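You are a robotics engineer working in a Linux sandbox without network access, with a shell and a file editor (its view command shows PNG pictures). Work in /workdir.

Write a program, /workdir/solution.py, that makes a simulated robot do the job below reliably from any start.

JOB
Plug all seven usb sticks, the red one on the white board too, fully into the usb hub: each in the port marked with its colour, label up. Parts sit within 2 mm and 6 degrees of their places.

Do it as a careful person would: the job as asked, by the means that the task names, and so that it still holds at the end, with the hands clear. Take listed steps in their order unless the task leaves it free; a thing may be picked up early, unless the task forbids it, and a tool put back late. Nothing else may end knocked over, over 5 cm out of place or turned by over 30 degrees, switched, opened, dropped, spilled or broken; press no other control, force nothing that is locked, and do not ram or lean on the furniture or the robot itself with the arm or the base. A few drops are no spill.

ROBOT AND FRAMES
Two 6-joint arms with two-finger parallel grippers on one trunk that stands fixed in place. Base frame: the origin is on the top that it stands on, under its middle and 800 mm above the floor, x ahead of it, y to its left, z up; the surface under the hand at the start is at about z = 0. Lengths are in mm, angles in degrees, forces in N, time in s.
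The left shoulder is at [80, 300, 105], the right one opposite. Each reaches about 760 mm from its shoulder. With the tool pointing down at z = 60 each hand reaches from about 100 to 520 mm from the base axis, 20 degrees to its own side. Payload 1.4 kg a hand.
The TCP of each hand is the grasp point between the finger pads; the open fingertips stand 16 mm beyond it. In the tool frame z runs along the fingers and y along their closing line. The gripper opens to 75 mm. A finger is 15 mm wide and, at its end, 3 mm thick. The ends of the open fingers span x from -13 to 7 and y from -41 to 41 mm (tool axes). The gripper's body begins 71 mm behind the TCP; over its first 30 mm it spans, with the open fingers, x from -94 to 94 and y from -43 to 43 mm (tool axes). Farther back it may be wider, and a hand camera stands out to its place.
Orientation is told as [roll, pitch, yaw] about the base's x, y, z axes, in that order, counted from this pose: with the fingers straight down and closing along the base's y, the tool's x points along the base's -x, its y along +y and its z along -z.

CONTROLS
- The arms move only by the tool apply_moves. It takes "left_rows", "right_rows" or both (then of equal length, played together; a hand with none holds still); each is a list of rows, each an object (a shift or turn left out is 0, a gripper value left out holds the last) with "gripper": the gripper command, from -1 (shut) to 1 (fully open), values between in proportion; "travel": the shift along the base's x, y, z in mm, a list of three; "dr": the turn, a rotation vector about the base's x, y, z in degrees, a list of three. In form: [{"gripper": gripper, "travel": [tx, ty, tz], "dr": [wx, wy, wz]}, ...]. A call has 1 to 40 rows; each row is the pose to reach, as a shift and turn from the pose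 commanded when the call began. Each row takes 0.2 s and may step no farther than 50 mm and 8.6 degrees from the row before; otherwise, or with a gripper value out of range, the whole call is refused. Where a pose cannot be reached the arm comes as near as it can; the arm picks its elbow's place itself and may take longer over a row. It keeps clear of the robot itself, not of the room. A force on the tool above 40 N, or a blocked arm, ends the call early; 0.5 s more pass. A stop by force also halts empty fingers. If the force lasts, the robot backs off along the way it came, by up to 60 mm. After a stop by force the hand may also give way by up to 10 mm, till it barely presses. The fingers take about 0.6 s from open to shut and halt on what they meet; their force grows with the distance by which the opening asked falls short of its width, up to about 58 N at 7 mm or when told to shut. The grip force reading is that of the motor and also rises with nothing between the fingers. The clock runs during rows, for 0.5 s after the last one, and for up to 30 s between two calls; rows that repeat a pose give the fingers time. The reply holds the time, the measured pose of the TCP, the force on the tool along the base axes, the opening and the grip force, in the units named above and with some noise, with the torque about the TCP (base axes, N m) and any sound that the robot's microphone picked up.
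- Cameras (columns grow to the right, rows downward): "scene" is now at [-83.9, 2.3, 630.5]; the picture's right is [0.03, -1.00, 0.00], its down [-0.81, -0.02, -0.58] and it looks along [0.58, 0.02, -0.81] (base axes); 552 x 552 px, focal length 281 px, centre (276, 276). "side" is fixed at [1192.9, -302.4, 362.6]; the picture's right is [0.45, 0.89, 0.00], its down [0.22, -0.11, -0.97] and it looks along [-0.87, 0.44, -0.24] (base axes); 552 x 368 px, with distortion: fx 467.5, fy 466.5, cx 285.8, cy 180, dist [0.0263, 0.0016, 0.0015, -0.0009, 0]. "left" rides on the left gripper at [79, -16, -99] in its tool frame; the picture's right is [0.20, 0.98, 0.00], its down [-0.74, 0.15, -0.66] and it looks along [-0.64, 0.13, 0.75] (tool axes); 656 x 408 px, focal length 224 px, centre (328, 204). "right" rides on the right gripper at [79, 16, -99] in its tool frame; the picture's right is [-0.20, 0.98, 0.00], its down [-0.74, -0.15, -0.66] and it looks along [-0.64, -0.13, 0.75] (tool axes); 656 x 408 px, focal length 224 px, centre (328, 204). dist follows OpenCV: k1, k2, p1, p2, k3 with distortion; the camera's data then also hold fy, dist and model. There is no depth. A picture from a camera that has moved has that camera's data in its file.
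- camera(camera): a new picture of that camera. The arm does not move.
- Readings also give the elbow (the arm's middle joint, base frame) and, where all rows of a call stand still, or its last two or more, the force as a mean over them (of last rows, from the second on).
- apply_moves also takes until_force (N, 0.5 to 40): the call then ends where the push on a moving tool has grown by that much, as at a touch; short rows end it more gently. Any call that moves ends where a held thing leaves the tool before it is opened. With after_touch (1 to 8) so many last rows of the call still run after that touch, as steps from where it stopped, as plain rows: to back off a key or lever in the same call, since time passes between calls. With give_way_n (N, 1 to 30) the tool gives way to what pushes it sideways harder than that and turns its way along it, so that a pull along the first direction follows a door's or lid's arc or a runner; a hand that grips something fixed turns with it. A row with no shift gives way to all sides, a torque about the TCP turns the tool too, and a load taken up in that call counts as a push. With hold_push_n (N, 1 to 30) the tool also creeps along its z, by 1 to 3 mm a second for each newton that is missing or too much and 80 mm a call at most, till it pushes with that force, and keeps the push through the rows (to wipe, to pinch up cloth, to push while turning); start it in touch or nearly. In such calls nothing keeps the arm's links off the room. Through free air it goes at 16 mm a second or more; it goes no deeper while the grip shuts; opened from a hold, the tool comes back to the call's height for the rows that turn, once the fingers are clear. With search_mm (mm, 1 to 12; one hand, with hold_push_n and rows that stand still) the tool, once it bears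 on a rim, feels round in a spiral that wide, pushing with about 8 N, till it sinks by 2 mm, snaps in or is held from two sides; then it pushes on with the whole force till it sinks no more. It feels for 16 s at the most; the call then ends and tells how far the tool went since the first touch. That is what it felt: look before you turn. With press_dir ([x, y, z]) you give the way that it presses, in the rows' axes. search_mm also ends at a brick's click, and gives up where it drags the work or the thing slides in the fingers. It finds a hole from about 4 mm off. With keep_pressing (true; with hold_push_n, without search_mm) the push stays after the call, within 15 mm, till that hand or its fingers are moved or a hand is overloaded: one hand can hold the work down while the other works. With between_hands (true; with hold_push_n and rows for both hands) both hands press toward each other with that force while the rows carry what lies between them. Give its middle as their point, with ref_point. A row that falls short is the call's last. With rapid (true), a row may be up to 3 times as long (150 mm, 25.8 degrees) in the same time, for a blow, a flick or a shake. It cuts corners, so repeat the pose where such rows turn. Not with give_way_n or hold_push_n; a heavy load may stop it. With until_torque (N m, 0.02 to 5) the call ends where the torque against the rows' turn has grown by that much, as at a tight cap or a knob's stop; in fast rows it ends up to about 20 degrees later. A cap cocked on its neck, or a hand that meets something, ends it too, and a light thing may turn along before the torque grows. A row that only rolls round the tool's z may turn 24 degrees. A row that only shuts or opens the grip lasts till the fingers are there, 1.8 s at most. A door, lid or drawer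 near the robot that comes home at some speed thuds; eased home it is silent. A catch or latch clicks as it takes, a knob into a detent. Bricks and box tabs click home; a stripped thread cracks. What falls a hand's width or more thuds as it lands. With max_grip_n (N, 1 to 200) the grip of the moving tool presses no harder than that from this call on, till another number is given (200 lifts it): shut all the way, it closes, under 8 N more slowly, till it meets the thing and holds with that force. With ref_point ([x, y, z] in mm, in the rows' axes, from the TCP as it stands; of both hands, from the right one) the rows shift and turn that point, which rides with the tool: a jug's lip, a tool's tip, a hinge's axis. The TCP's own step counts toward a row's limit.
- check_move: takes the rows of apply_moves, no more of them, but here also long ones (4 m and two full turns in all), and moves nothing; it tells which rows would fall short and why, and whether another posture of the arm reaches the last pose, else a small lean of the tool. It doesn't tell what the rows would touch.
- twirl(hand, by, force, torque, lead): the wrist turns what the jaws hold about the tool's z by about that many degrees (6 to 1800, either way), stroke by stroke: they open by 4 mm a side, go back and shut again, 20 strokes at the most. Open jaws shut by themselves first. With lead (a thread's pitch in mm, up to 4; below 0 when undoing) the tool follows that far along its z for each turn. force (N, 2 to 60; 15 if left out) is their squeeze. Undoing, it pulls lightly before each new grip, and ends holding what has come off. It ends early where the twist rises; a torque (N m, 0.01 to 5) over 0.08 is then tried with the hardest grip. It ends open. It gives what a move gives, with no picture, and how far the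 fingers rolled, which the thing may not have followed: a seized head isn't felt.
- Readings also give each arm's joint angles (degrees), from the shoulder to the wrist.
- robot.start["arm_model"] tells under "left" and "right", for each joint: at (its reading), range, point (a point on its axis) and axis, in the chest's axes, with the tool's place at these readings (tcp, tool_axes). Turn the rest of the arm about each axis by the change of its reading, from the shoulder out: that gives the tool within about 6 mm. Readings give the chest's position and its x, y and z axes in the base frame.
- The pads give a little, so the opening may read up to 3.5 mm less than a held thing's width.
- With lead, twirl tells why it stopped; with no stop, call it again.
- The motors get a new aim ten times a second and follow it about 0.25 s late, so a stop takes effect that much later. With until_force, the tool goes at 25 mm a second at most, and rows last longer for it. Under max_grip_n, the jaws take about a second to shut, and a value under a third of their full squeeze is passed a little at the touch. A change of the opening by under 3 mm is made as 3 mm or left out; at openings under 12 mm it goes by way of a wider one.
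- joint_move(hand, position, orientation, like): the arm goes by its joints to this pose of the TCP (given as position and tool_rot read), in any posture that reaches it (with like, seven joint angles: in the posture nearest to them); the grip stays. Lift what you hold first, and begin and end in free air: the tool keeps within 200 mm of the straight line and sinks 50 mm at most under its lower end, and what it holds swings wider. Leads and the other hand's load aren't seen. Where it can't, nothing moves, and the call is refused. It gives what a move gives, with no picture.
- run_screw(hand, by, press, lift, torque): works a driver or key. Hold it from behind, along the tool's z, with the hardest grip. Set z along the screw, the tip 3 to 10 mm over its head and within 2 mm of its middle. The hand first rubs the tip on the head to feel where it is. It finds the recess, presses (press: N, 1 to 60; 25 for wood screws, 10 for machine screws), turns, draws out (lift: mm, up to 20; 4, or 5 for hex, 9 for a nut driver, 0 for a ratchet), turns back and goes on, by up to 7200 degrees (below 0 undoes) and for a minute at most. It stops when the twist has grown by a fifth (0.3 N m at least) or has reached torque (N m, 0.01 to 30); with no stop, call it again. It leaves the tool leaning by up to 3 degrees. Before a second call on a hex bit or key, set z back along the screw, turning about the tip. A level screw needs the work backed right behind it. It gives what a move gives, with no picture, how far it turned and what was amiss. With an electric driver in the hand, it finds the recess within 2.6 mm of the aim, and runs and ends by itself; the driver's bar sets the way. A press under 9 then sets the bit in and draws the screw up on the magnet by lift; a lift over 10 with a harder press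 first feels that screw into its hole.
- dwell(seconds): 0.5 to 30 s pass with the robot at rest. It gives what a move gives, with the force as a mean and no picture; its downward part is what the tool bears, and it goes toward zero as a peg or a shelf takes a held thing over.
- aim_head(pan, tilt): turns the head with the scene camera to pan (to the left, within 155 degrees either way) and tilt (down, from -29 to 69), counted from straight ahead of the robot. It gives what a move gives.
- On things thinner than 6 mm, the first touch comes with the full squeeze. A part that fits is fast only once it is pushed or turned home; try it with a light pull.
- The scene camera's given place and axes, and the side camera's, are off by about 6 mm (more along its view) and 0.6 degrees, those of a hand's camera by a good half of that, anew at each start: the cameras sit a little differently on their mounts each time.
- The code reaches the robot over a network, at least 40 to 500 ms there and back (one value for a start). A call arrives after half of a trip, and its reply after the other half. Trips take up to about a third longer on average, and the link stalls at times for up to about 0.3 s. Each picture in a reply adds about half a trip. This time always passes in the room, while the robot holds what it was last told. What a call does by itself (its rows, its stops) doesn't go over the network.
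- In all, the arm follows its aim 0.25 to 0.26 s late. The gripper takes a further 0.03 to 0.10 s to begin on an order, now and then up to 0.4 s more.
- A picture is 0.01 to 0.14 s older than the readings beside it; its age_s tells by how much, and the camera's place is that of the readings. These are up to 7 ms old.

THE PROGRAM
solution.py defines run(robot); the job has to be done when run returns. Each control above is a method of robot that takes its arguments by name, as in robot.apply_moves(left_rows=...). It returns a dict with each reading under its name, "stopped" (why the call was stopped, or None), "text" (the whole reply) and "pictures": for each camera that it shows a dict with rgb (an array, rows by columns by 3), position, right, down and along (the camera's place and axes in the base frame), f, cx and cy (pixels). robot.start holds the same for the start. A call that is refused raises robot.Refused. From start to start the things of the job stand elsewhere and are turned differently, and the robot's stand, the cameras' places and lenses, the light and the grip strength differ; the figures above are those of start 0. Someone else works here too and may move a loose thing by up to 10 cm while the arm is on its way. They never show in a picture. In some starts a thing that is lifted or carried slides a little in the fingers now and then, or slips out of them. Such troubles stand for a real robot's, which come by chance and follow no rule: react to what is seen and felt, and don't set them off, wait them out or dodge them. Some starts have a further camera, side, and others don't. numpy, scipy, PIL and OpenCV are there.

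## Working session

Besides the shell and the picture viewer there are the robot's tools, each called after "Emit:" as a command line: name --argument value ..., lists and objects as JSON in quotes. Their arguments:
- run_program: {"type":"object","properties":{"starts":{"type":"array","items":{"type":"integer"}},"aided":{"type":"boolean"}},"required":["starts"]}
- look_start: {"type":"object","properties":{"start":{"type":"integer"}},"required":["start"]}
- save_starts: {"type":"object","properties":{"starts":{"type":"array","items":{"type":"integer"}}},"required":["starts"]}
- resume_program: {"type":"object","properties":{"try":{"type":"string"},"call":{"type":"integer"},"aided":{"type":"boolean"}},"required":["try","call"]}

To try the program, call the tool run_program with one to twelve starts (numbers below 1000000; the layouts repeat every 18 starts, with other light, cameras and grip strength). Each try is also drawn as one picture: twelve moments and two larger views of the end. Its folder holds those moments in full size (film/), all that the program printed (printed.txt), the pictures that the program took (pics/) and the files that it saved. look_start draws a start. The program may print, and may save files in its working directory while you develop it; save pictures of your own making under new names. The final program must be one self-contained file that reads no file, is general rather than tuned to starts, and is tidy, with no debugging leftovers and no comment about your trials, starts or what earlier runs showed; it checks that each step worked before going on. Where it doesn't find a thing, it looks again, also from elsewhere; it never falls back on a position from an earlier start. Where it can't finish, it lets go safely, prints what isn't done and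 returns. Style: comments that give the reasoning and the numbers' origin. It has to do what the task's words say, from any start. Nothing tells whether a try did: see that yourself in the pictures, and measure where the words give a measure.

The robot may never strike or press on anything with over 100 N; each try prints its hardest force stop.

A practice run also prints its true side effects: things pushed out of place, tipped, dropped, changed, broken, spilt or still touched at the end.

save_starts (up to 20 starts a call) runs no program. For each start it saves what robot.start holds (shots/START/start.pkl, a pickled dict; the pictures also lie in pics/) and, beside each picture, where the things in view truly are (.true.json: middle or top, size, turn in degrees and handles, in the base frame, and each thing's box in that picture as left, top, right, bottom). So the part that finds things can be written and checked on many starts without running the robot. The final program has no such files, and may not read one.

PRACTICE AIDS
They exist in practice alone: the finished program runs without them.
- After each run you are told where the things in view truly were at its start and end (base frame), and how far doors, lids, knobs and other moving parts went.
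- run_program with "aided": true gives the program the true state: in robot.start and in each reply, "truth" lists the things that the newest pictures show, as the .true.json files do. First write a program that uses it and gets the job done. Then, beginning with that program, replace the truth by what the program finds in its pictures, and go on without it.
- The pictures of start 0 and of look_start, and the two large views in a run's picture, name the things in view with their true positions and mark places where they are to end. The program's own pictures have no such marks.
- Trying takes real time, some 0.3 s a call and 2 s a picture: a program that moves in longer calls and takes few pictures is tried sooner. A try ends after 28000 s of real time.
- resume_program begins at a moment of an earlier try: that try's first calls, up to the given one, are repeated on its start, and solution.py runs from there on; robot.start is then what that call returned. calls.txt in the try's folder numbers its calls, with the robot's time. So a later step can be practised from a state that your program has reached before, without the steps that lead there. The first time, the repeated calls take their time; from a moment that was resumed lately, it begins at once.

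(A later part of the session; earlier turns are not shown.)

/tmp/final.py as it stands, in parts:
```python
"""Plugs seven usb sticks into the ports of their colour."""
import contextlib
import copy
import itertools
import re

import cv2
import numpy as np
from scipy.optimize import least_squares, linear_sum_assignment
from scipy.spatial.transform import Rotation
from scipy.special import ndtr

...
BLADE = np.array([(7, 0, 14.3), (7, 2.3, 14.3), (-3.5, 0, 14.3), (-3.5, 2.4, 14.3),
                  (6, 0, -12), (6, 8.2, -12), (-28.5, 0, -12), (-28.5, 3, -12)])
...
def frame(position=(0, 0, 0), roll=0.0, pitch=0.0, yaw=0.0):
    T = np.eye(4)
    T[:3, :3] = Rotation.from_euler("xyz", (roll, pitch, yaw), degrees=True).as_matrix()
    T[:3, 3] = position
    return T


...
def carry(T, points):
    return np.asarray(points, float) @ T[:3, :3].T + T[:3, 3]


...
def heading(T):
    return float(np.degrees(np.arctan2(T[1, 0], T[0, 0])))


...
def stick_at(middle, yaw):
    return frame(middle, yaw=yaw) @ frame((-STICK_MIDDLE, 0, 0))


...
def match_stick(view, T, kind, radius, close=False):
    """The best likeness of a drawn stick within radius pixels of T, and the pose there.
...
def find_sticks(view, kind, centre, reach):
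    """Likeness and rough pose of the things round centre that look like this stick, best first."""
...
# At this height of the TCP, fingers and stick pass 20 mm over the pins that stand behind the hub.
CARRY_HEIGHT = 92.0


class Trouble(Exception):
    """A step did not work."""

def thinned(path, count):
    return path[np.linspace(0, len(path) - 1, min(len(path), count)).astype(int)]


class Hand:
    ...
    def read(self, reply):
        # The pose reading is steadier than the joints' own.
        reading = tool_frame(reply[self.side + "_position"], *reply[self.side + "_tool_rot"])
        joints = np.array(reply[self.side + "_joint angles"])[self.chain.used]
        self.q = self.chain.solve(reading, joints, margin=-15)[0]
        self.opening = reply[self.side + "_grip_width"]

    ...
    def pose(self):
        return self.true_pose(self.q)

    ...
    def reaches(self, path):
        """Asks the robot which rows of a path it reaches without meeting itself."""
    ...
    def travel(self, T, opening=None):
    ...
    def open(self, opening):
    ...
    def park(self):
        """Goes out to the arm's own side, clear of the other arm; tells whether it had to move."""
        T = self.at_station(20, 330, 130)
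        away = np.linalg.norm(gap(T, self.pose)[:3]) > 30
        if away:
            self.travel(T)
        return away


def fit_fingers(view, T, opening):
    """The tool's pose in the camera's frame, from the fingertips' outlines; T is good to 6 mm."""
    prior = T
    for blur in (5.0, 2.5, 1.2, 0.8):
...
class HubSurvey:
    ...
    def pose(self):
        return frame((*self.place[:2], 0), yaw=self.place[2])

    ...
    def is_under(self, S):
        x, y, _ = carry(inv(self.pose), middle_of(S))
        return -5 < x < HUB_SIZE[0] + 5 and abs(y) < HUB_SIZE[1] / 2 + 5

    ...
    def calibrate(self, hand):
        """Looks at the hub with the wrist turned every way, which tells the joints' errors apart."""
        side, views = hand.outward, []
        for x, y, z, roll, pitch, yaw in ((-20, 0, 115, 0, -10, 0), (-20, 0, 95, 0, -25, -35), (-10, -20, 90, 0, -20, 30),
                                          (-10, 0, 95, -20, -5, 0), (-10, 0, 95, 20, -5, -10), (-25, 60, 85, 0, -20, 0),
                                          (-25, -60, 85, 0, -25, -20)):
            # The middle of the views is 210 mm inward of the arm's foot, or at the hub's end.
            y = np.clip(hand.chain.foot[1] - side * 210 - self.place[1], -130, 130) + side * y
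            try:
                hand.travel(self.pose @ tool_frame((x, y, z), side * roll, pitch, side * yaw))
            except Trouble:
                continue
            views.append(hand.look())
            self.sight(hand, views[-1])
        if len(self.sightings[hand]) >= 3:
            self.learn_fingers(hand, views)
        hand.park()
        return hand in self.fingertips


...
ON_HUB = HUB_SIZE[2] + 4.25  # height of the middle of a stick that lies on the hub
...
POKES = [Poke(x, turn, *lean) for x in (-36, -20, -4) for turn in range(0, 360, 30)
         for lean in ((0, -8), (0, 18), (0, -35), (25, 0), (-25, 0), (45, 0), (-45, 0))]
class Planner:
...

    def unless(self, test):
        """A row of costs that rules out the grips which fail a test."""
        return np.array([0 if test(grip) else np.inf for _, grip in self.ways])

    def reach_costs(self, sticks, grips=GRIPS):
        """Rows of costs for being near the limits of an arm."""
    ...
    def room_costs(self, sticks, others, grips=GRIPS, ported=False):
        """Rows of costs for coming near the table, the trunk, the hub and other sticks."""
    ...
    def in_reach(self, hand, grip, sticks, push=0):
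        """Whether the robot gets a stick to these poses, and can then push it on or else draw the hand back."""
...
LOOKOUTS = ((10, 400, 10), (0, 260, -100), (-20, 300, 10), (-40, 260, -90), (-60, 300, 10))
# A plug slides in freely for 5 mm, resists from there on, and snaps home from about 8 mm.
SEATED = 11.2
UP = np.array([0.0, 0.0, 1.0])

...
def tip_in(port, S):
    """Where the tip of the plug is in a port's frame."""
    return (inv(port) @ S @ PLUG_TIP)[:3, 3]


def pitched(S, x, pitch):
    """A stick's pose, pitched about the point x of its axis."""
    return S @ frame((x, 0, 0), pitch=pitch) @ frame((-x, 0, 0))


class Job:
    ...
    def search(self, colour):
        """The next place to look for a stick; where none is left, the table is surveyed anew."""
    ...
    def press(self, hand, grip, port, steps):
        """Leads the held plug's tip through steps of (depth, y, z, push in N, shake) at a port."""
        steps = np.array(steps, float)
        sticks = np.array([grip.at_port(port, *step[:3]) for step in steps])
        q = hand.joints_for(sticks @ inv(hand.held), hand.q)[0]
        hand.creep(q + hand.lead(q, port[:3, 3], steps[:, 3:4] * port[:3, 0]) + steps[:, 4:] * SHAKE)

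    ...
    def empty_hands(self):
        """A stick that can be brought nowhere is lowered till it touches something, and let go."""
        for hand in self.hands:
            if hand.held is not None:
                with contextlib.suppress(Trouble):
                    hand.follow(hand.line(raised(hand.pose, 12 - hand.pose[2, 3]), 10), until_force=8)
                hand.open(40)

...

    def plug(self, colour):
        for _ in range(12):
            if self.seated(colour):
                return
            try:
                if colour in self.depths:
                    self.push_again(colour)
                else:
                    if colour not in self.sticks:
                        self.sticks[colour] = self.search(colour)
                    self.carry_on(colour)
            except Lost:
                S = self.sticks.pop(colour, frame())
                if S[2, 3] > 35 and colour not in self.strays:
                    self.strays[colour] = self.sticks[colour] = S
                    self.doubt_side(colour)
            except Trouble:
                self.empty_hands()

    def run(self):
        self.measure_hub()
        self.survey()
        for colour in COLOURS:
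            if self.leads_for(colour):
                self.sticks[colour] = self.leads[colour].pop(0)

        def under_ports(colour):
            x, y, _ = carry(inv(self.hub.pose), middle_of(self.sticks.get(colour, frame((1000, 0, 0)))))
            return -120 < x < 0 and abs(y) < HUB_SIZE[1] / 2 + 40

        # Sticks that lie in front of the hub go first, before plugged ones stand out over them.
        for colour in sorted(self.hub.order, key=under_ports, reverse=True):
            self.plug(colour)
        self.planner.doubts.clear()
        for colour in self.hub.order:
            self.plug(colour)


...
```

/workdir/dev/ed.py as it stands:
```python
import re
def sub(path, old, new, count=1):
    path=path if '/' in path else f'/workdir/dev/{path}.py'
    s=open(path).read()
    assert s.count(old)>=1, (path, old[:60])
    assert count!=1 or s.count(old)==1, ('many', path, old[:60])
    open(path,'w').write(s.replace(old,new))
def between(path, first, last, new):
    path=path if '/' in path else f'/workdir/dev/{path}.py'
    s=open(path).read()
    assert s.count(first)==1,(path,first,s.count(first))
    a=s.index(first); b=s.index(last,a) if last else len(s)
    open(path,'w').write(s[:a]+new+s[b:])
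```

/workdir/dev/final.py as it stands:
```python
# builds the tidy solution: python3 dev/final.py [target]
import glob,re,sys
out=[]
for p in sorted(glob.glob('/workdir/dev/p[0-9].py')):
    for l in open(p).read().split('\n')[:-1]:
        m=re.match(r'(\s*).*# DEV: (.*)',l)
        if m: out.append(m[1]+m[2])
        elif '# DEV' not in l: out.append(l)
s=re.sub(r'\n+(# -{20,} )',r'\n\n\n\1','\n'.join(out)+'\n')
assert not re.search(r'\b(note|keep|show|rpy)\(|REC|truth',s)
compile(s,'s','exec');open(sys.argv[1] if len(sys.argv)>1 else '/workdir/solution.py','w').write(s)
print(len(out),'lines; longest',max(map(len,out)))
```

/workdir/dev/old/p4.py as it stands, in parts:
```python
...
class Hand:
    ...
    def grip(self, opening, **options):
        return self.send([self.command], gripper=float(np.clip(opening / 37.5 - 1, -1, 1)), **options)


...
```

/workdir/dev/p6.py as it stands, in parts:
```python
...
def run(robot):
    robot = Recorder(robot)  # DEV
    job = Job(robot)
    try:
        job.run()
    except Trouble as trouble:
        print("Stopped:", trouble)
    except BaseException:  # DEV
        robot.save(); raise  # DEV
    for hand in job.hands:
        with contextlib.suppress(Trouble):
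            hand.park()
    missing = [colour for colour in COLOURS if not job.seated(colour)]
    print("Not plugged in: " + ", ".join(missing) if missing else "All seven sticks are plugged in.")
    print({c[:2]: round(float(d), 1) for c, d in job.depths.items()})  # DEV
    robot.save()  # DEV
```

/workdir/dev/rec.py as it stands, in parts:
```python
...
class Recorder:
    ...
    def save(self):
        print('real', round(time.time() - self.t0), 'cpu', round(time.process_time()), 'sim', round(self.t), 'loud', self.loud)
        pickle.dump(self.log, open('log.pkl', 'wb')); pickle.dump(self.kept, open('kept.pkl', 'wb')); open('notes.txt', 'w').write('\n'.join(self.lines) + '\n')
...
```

```bash
cd /workdir; sed -n 109,311p dev/p2.py
```

```text
def likeness(image, mask, template, weights):
    """How like the template each place of the image is: 1 for the same, 0 for unrelated.

    Unlike a correlation, this also asks for the right strength of contrast. A place that is
    mostly hidden scores low.
    """
    energy = (template ** 2).sum(-1) * weights
    product = cv2.matchTemplate(image, template * weights[..., None], cv2.TM_CCORR)
    energies = cv2.matchTemplate(np.dstack([(image ** 2).sum(-1), mask.astype(np.float32)]),
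                                 np.dstack([weights, energy]), cv2.TM_CCORR)
    return 2 * product / np.maximum(energies, 1.5 * energy.sum() + 1e-3)


def within(spread, fixed=np.zeros(6)):
    """The stiffness that keeps a pose within spread (mm, degrees), and a sum of its parts fixed."""
    return np.diag(1 / np.asarray(spread, float) ** 2) + 100 * np.outer(fixed, fixed)


def match_layers(patches, T, stiffness, prior, rounds):
    """Moves the pose T until drawn layers explain the picture's patches best.

    A patch is (pixel colours, draw), where draw(T) gives one column per layer. The layers'
    colours are solved anew at each step, so light and colour cast do not matter. stiffness
    ties T to the pose prior. Returns the pose, its information matrix, and each patch's layer
    colours and misfit.
    """
    weights = [np.ones((len(colours), 1)) for colours, _ in patches]
    for _ in range(rounds):
        information, pull, results = np.zeros((6, 6)), np.zeros(6), []
        for k, (colours, draw) in enumerate(patches):
            layers = draw(T)
            for _ in range(2):
                weighted = layers * weights[k]
                solver = np.linalg.solve(weighted.T @ layers + 1e-3 * np.eye(layers.shape[1]), weighted.T)
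                paint = solver @ colours
                rest = colours - layers @ paint
                size = np.sqrt((rest ** 2).mean(1, keepdims=True))
                noise = 1.5 * np.median(size) + 0.02 * colours.std(0).mean() + 0.3
                weights[k] = 1 / (1 + (size / (3 * noise)) ** 2)
            J = []
            for step in 0.02 * np.eye(6):
                change = (draw(T @ nudge(step)) - layers) @ paint / 0.02
                J.append((change - layers @ (solver @ change)).ravel())
            J = np.array(J)
            # Neighbouring pixels and the three channels err together: count one in 30.
            trusted = J * np.repeat(weights[k][:, 0], 3) / (30 * noise ** 2)
            information += trusted @ J.T
            pull += trusted @ rest.ravel()
            results.append((paint, np.sqrt((rest ** 2).mean() / (colours.var(0).mean() + 1e-6))))
        step = np.linalg.solve(information + stiffness, pull - stiffness @ offset(inv(prior) @ T))
        T = T @ nudge(step)
        if np.abs(step).max() < 0.02:
            break
    return T, information, results


# ---------------------------------------------------------------------------- the hub

class Mark:
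    """A printed rectangle with a white rim on the hub's front (normal 0) or top (normal 2)."""

    def __init__(self, centre, normal, half, rim, tint, text):
        self.centre, self.normal, self.half = np.array(centre, float), normal, np.array(half)
        self.rim, self.tint, self.text = rim, np.array(tint), text

    def local(self, T, rays):
        hit = on_plane(T, rays, self.normal, self.centre[self.normal]) - self.centre
        return hit[..., 1], hit[..., 2 - self.normal]

    def layers(self, T, rays):
        a, b = self.local(T, rays)
        blur_a, blur_b = (np.hypot(*np.gradient(c)) * BLUR for c in (a, b))
        shapes = [band(a, ha, blur_a) * band(b, hb, blur_b) for ha, hb in (self.half, self.half - self.rim)]
        return np.stack([np.ones(a.shape), *shapes, a / 20], -1)

    def window(self, view, T):
        """Box, rays and mask of the pixels round the rim; None if they are mostly unseen."""
        corners = np.zeros((4, 3))
        corners[:, [1, 2 - self.normal]] = np.array([(1, 1), (1, -1), (-1, -1), (-1, 1)]) * (self.half + 1.9)
        corners += self.centre
        sight = inv(T)[:3, 3] - self.centre
        facing = sight[self.normal] * (self.normal - 1) / np.linalg.norm(sight)
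        uv = view.project(T, corners)
        box = view.box_round(uv)
        if facing < 0.2 or box is None or uv.min() < 0 or (uv >= view.hidden.shape[::-1]).any():
            return None
        rays = view.rays(box)
        a, b = np.abs(self.local(T, rays))
        mask = (a < self.half[0] + 1.9) & (b < self.half[1] + 1.9)
        mask &= (a > self.half[0] - self.rim - 1.6) | (b > self.text)
        seen = mask & (cut(view.hidden, box) == 0)
        return (box, rays, seen) if seen.sum() > max(40, 0.7 * mask.sum()) else None


def port_y(colour, order):
    return (3 - order.index(colour)) * PORT_PITCH


def hub_marks(order):
    marks = []
    for colour in order:
        y = port_y(colour, order)
        marks += [Mark((-0.1, y, PORT_Z), 0, (7.24, 3.6), 1.45, (0, 0, 0), -1),
                  Mark((0, y, PORT_Z + 14.0), 0, (17.95, 6.16), 1.29, TINT[colour], 3.6),
                  Mark((14.26, y, PORT_Z + 23.15), 2, (18.14, 9.95), 1.7, TINT[colour], 6.0)]
    return marks


def mark_scores(view, T, mark, radius):
    """The correlation of a drawn mark with the picture, for shifts up to radius."""
    window = mark.window(view, T)
    if window is None:
        return None
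    box, rays, mask = window
    # The hub's grey is about half as bright as the white rims.
    drawn = mark.layers(T, rays)[..., :3] @ np.array([np.full(3, 0.5), np.full(3, 0.5), mark.tint - 1])
    padded = cv2.copyMakeBorder(view.rgb, *[radius] * 4, cv2.BORDER_REPLICATE)
    area = cut(padded, np.array(box) + (0, 0, 2 * radius, 2 * radius))
    scores = cv2.matchTemplate(area, drawn.astype(np.float32), cv2.TM_CCOEFF_NORMED,
                               mask=mask.astype(np.float32))
    return np.clip(np.nan_to_num(scores, posinf=0, neginf=0), 0, 1)


def fit_hub(view, T, marks, radius):
    """The hub's pose in the camera's frame, its information matrix and a score, or None.

    T is a guess that is good to radius pixels. The marks first vote for a common shift and
    turn of the picture, then each finds its own place, and last all rims are fitted at once.
    """
    for radius in (radius, 3):
        found = [(mark, scores) for mark in marks for scores in [mark_scores(view, T, mark, radius)]
                 if scores is not None]
        if len(found) < 4:
            return None
        centres = np.array([mark.centre for mark, _ in found])
        uv = view.project(T, centres)
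        across = (uv - uv.mean(0))[:, ::-1] * (-1, 1)
        widened = [cv2.dilate(scores, np.ones((5, 5))) ** 3 for _, scores in found]
        best = (-1.0, None)
        for twist in np.linspace(-1, 1, 9) * radius / 400:
            for zoom in np.linspace(-1, 1, 5) * radius / 400:
                shifts = twist * across + zoom * (uv - uv.mean(0))
                votes = sum(cv2.warpAffine(w, np.c_[np.eye(2), -shift], w.shape) for w, shift in zip(widened, shifts))
                if votes.max() > best[0]:
                    best = (votes.max(), shifts + cv2.minMaxLoc(votes)[3])
        good, places, score = [], [], 0.0
        for k, ((_, scores), expected) in enumerate(zip(found, best[1])):
            v, u = np.indices(scores.shape)
            _, peak, _, at = cv2.minMaxLoc(scores * (np.hypot(u - expected[0], v - expected[1]) < 4.5))
            if peak > 0.6:
                good.append(k)
                places.append(uv[k] + at - radius)
                score += max(0.0, peak - 0.75)
        if len(good) < 4:
            return None
        middle = frame(centres[good].mean(0))

        def misses(x):
            moved = T @ middle @ nudge(x) @ inv(middle)
            return np.r_[(view.project(moved, centres[good]) - places).ravel(), x / (10, 10, 10, 2, 2, 2)]

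        T = T @ middle @ nudge(least_squares(misses, np.zeros(6), loss="soft_l1").x) @ inv(middle)
    patches = []
    for k in good:
        window = found[k][0].window(view, T)
        if window is not None:
            box, rays, mask = window
            patches.append((cut(view.rgb, box)[mask], lambda P, m=found[k][0], r=rays, s=mask: m.layers(P, r)[s]))
    for _ in range(2):
        if len(patches) < 4:
            return None
        T, information, results = match_layers(patches, T, within((10, 10, 10, 2, 2, 2)), T, 4)
        patches = [patch for patch, (_, misfit) in zip(patches, results) if misfit < 0.5]
    return (T, information, score) if len(patches) >= 4 else None


def find_hub(view):
    """The hub's rough pose and the order of its colours from a far picture, or None.

    The picture is laid onto the plane of the hub's top. There the hub is a row of seven
    labels, each of another colour, in front of a grey strip that serves to cancel the light.
    """
    step, corner = 2.0, np.array([60, -450])
    image, _ = view.flatten(HUB_SIZE[2], (corner[0], 560), (corner[1], 450), step)
    mean = np.log(cv2.blur(image, (13, 7)) + 5)
    contrast = mean - np.roll(cv2.blur(mean, (15, 1)), -10, 0)
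    # White letters cover 0.2 to 0.5 of a label, and the hub's grey is 0.66 of white.
    tints = np.array([TINT[c] for c in COLOURS], np.float32)[:, None, None]
    scores = np.max([np.exp(-((contrast - np.log((white + (1 - white) * tints) / 0.66)) ** 2).sum(-1) / 0.2)
                     for white in (0.2, 0.35, 0.5)], 0)
    size = scores.shape[:0:-1]
    best = (0.75, None)
    for yaw in np.arange(-15, 16):
        shifts = np.outer((3 - np.arange(7)) * PORT_PITCH / step, frame(yaw=yaw)[1::-1, 1])
        slots = np.array([[cv2.warpAffine(score, np.c_[np.eye(2), -shift], size) for score in scores]
                          for shift in shifts])
        u, v = cv2.minMaxLoc(slots.max(0).sum(0) + slots.max(1).sum(0))[3]
        chosen = linear_sum_assignment(-slots[:, :, v, u])
        score = slots[:, :, v, u][chosen].mean()
        if score > best[0]:
            pose = frame((*(corner + step * np.array([v, u])), 0), yaw=yaw) @ frame((-14.26, 0, 0))
            best = (score, (pose, tuple(COLOURS[k] for k in chosen[1])))
    return best[1]
```

```bash
cd /workdir; mkdir -p dev/v7; cp dev/p[0-9].py dev/v7/; python3 dev/final.py /tmp/final.py; awk 'length>120{print FNR": "$0}' /tmp/final.py; python3 - <<'E'
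import ast,re,collections
s=open('/tmp/final.py').read();t=ast.parse(s)
names=collections.Counter(re.findall(r'[A-Za-z_]\w*',re.sub(r'#.*|""".*?"""','',s)))
print('used once:',[n for n,c in names.items() if c==1 and re.search(r'(def |class |self\.|^|import )'+n+r'\b( =|\(|:|,|$)',s,re.M)])
for f in ast.walk(t):
    if isinstance(f,ast.FunctionDef):
        st={n.id for n in ast.walk(f) if isinstance(n,ast.Name) and isinstance(n.ctx,ast.Store)}|{a.arg for a in f.args.args}
        ld={n.id for n in ast.walk(f) if isinstance(n,ast.Name) and isinstance(n.ctx,ast.Load)}
        u=st-ld-{'_','self'}
        if u:print(f.name,u)
E
```

```text
2055 lines; longest 129
919:             reached = self.reaches(np.vstack([thinned(np.vstack([out, across]), 38 - len(ending)), ending]))[-len(ending):]
1146:         for x, y, z, roll, pitch, yaw in ((-20, 0, 115, 0, -10, 0), (-20, 0, 95, 0, -25, -35), (-10, -20, 90, 0, -20, 30),
1180:     edges = [np.linspace(a, b, 8).reshape(-1, 3) for a, b in ((BLADE[:4], BLADE[4:]), (BLADE[4:], roots), (roots[2:], fronts))]
1269:          + [Grip(turn, pitch, 0, ahead) for turn, ahead in ((0, 15), (0, 29), (180, 9), (180, -16)) for pitch in (27, 18, 6, -8)]
1296:         flat = [frame((HUB_SIZE[0] / 2, y, ON_HUB), yaw=yaw) @ frame((19, 0, 0)) for y in ys for yaw in range(0, 360, 30)]
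1298:         edge = [frame((0, y - 10 * np.sign(yaw), ON_HUB), yaw=yaw) @ frame((27, 0, 0)) for y in ys for yaw in (-55, -45, 45)]
1301:         self.costs[len(flat):] += np.tile((0.3, 0.15, 0.15), len(ys))[:, None] + self.unless(lambda grip: grip.use != "turn")
1465:         rows = (self.reach_costs(poses, POKES) + self.room_costs(poses, others, POKES)).reshape(len(shifts), 3, -1).max(1)
1477:         return self.in_reach(hand, grip, spots) and (grip.use != "turn" or self.in_reach(hand, grip, spots @ grip.stroke))
1640:                     likes += [(score, S) for score, S in find_sticks(view, kind, carry(self.hub.pose, (25, y, ON_HUB)), 90)
1722:         # A stick that slides in the fingers also turns between the pads. That is believed only if it fits clearly better.
1723:         score, T = max((match_stick(view, pitched(prior, grip.pose[0, 3], pitch), kind, 12, True) for pitch in (0, -12, 12)),
1919:                 self.press(hand, grip, port, [(tip_in(port, hand.pose @ hand.held)[0], 0, 0, 0, shake) for shake in (1, -1, 0)])
1966:             self.sticks[colour], self.leads[colour] = stick_at((*hand.pose[:2, 3], 4), heading(hand.pose @ hand.held)), []
used once: []
```

```bash
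cd /workdir; cat > /tmp/e.py <<'E'
exec(open('/workdir/dev/ed.py').read())
sub('p0','''"""Plugs seven usb sticks into the ports of their colour."""
''','''"""Plugs seven usb sticks into the ports of their colour.

The arms' readings are several millimetres off, and a port takes a plug from only one. So each arm
first learns its errors from pictures of the hub. Sticks are found by comparing pictures with
drawings of them. A planner picks hand and grip for each, with a stop on the hub's top where one
grip does not serve both ends of the way. At the port the plug is rubbed over the mouth till it
enters, and pushed home; a last picture tells how deep it sits.

Poses are 4 x 4 matrices in the base frame unless told otherwise; units are mm, degrees and N.
"""
''')
sub('p4','''            reached = self.reaches(np.vstack([thinned(np.vstack([out, across]), 38 - len(ending)), ending]))[-len(ending):]
''','''            lead_in = thinned(np.vstack([out, across]), 38 - len(ending))
            reached = self.reaches(np.vstack([lead_in, ending]))[-len(ending):]
''')
between('p4','''        for x, y, z, roll, pitch, yaw in ((-20, 0, 115''','''            # The middle of the views''','''        for x, y, z, roll, pitch, yaw in HUB_VIEWS:
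''')
sub('p4','''CARRY_HEIGHT = 92.0
''','''CARRY_HEIGHT = 92.0
# The left tool's poses (x, y, z, roll, pitch, yaw) for measuring the hub; the right one's mirror them.
HUB_VIEWS = ((-20, 0, 115, 0, -10, 0), (-20, 0, 95, 0, -25, -35), (-10, -20, 90, 0, -20, 30), (-10, 0, 95, -20, -5, 0),
             (-10, 0, 95, 20, -5, -10), (-25, 60, 85, 0, -20, 0), (-25, -60, 85, 0, -25, -20))
''')
sub('p5','''    edges = [np.linspace(a, b, 8).reshape(-1, 3) for a, b in ((BLADE[:4], BLADE[4:]), (BLADE[4:], roots), (roots[2:], fronts))]
''','''    edges = [np.linspace(a, b, 8).reshape(-1, 3)
             for a, b in ((BLADE[:4], BLADE[4:]), (BLADE[4:], roots), (roots[2:], fronts))]
''')
sub('p5','''(180, 9), (180, -16)) for pitch in (27, 18, 6, -8)]
''','''(180, 9), (180, -16))
            for pitch in (27, 18, 6, -8)]
''')
sub('p5','''@ frame((19, 0, 0)) for y in ys for yaw in range(0, 360, 30)]
''','''@ frame((19, 0, 0))
                for y in ys for yaw in range(0, 360, 30)]
''')
sub('p5','''@ frame((27, 0, 0)) for y in ys for yaw in (-55, -45, 45)]
''','''@ frame((27, 0, 0))
                for y in ys for yaw in (-55, -45, 45)]
''')
sub('p5','''        self.costs[len(flat):] += np.tile((0.3, 0.15, 0.15), len(ys))[:, None] + self.unless(lambda grip: grip.use != "turn")
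''','''        self.costs[len(flat):] += np.tile((0.3, 0.15, 0.15), len(ys))[:, None]
        self.costs[len(flat):] += self.only(lambda grip: grip.use != "turn")
''')
sub('p5','self.unless(','self.only(',0)
sub('p5','def unless(self, test)','def only(self, test)')
sub('p5','''        rows = (self.reach_costs(poses, POKES) + self.room_costs(poses, others, POKES)).reshape(len(shifts), 3, -1).max(1)
''','''        rows = self.reach_costs(poses, POKES) + self.room_costs(poses, others, POKES)
        rows = rows.reshape(len(shifts), 3, -1).max(1)
''')
sub('p5','''        return self.in_reach(hand, grip, spots) and (grip.use != "turn" or self.in_reach(hand, grip, spots @ grip.stroke))
''','''        return (self.in_reach(hand, grip, spots)
                and (grip.use != "turn" or self.in_reach(hand, grip, spots @ grip.stroke)))
''')
sub('p6','''                    likes += [(score, S) for score, S in find_sticks(view, kind, carry(self.hub.pose, (25, y, ON_HUB)), 90)
                              if score > 0.66 and self.hub.is_under(S)]
''','''                    on_top = find_sticks(view, kind, carry(self.hub.pose, (25, y, ON_HUB)), 90)
                    likes += [(score, S) for score, S in on_top if score > 0.66 and self.hub.is_under(S)]
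''')
sub('p6','''        # A stick that slides in the fingers also turns between the pads. That is believed only if it fits clearly better.
        score, T = max((match_stick(view, pitched(prior, grip.pose[0, 3], pitch), kind, 12, True) for pitch in (0, -12, 12)),
                       key=lambda match: match[0])
''','''        # A stick that slides in the fingers also turns between the pads. That is believed if it fits clearly better.
        guesses = [pitched(prior, grip.pose[0, 3], pitch) for pitch in (0, -12, 12)]
        score, T = max((match_stick(view, T, kind, 12, True) for T in guesses), key=lambda match: match[0])
''')
sub('p6','''                self.press(hand, grip, port, [(tip_in(port, hand.pose @ hand.held)[0], 0, 0, 0, shake) for shake in (1, -1, 0)])
''','''                stop = tip_in(port, hand.pose @ hand.held)[0]
                self.press(hand, grip, port, [(stop, 0, 0, 0, shake) for shake in (1, -1, 0)])
''')
sub('p6','''            self.sticks[colour], self.leads[colour] = stick_at((*hand.pose[:2, 3], 4), heading(hand.pose @ hand.held)), []
''','''            self.sticks[colour] = stick_at((*hand.pose[:2, 3], 4), heading(hand.pose @ hand.held))
''')
sub('p6','''# A plug slides in freely for 5 mm, resists from there on, and snaps home from about 8 mm.
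SEATED = 11.2
''','''# A plug slides in freely for 5 mm and resists from there on. In a picture, one that is home shows
# 12.3 mm deep, give or take 0.4, and one that is 2 mm short shows 10.3.
SEATED = 11.2
''')
sub('p6','''        robot.save(); raise  # DEV
''','''        robot.save(); raise  # DEV
    job.empty_hands()
''')
sub('p6','''    def plug(self, colour):
        for _ in range(12):
''','''    def plug(self, colour):
        """Takes one step after the other till the stick is seen to be home. Without trouble, three are enough."""
        for _ in range(12):
''')
sub('p6','''        self.planner.doubts.clear()
''','''        # What is left gets a second turn, now that the others are out of its way.
        self.planner.doubts.clear()
''')
E
python3 /tmp/e.py; python3 dev/final.py /tmp/final.py; awk 'length>120{print FNR": "$0}' /tmp/final.py; grep -n -i -E 'start [0-9]|run [0-9]|trial|debug|TODO|earlier|DEV|open\(|print\(' /tmp/final.py; tail -62 /tmp/final.py
```

```text
2078 lines; longest 120
1043:    def open(self, opening):
1871:        hand.open(grip.release)
2008:                hand.open(40)
2076:        print("Stopped:", trouble)
2082:    print("Not plugged in: " + ", ".join(missing) if missing else "All seven sticks are plugged in.")
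                self.check_port(hand, colour)
            elif place == "over":
                self.turn_over(hand, colour, grip)
            else:
                self.put_down(hand, colour, grip, pose)
        except Trouble as trouble:
            if not isinstance(trouble, Moved):
                self.planner.doubt(start if hand.held is None else place, hand, grip, 0.6)
            self.recover(hand, colour, grip)

    def plug(self, colour):
        """Takes one step after the other till the stick is seen to be home. Without trouble, three are enough."""
        for _ in range(12):
            if self.seated(colour):
                return
            try:
                if colour in self.depths:
                    self.push_again(colour)
                else:
                    if colour not in self.sticks:
                        self.sticks[colour] = self.search(colour)
                    self.carry_on(colour)
            except Lost:
                S = self.sticks.pop(colour, frame())
                if S[2, 3] > 35 and colour not in self.strays:
                    self.strays[colour] = self.sticks[colour] = S
                    self.doubt_side(colour)
            except Trouble:
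                self.empty_hands()

    def run(self):
        self.measure_hub()
        self.survey()
        for colour in COLOURS:
            if self.leads_for(colour):
                self.sticks[colour] = self.leads[colour].pop(0)

        def under_ports(colour):
            x, y, _ = carry(inv(self.hub.pose), middle_of(self.sticks.get(colour, frame((1000, 0, 0)))))
            return -120 < x < 0 and abs(y) < HUB_SIZE[1] / 2 + 40

        # Sticks that lie in front of the hub go first, before plugged ones stand out over them.
        for colour in sorted(self.hub.order, key=under_ports, reverse=True):
            self.plug(colour)
        # What is left gets a second turn, now that the others are out of its way.
        self.planner.doubts.clear()
        for colour in self.hub.order:
            self.plug(colour)


def run(robot):
    job = Job(robot)
    try:
        job.run()
    except Trouble as trouble:
        print("Stopped:", trouble)
    job.empty_hands()
    for hand in job.hands:
        with contextlib.suppress(Trouble):
            hand.park()
    missing = [colour for colour in COLOURS if not job.seated(colour)]
    print("Not plugged in: " + ", ".join(missing) if missing else "All seven sticks are plugged in.")
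```

```bash
cd /workdir; cat > /tmp/e.py <<'E'
exec(open('/workdir/dev/ed.py').read())
sub('p4','''        if away:
            self.travel(T)
        return away
''','''        if away:
            try:
                self.travel(T)
            except Trouble:
                # From where it was stopped, the way is planned anew.
                self.travel(T)
        return away
''')
E
python3 /tmp/e.py; python3 dev/final.py; python3 -c "import solution"; md5sum solution.py; cp solution.py dev/final_a.py
```

```text
2082 lines; longest 120
75d6ed3e12213ba27526e5d5daa063e9  solution.py
```

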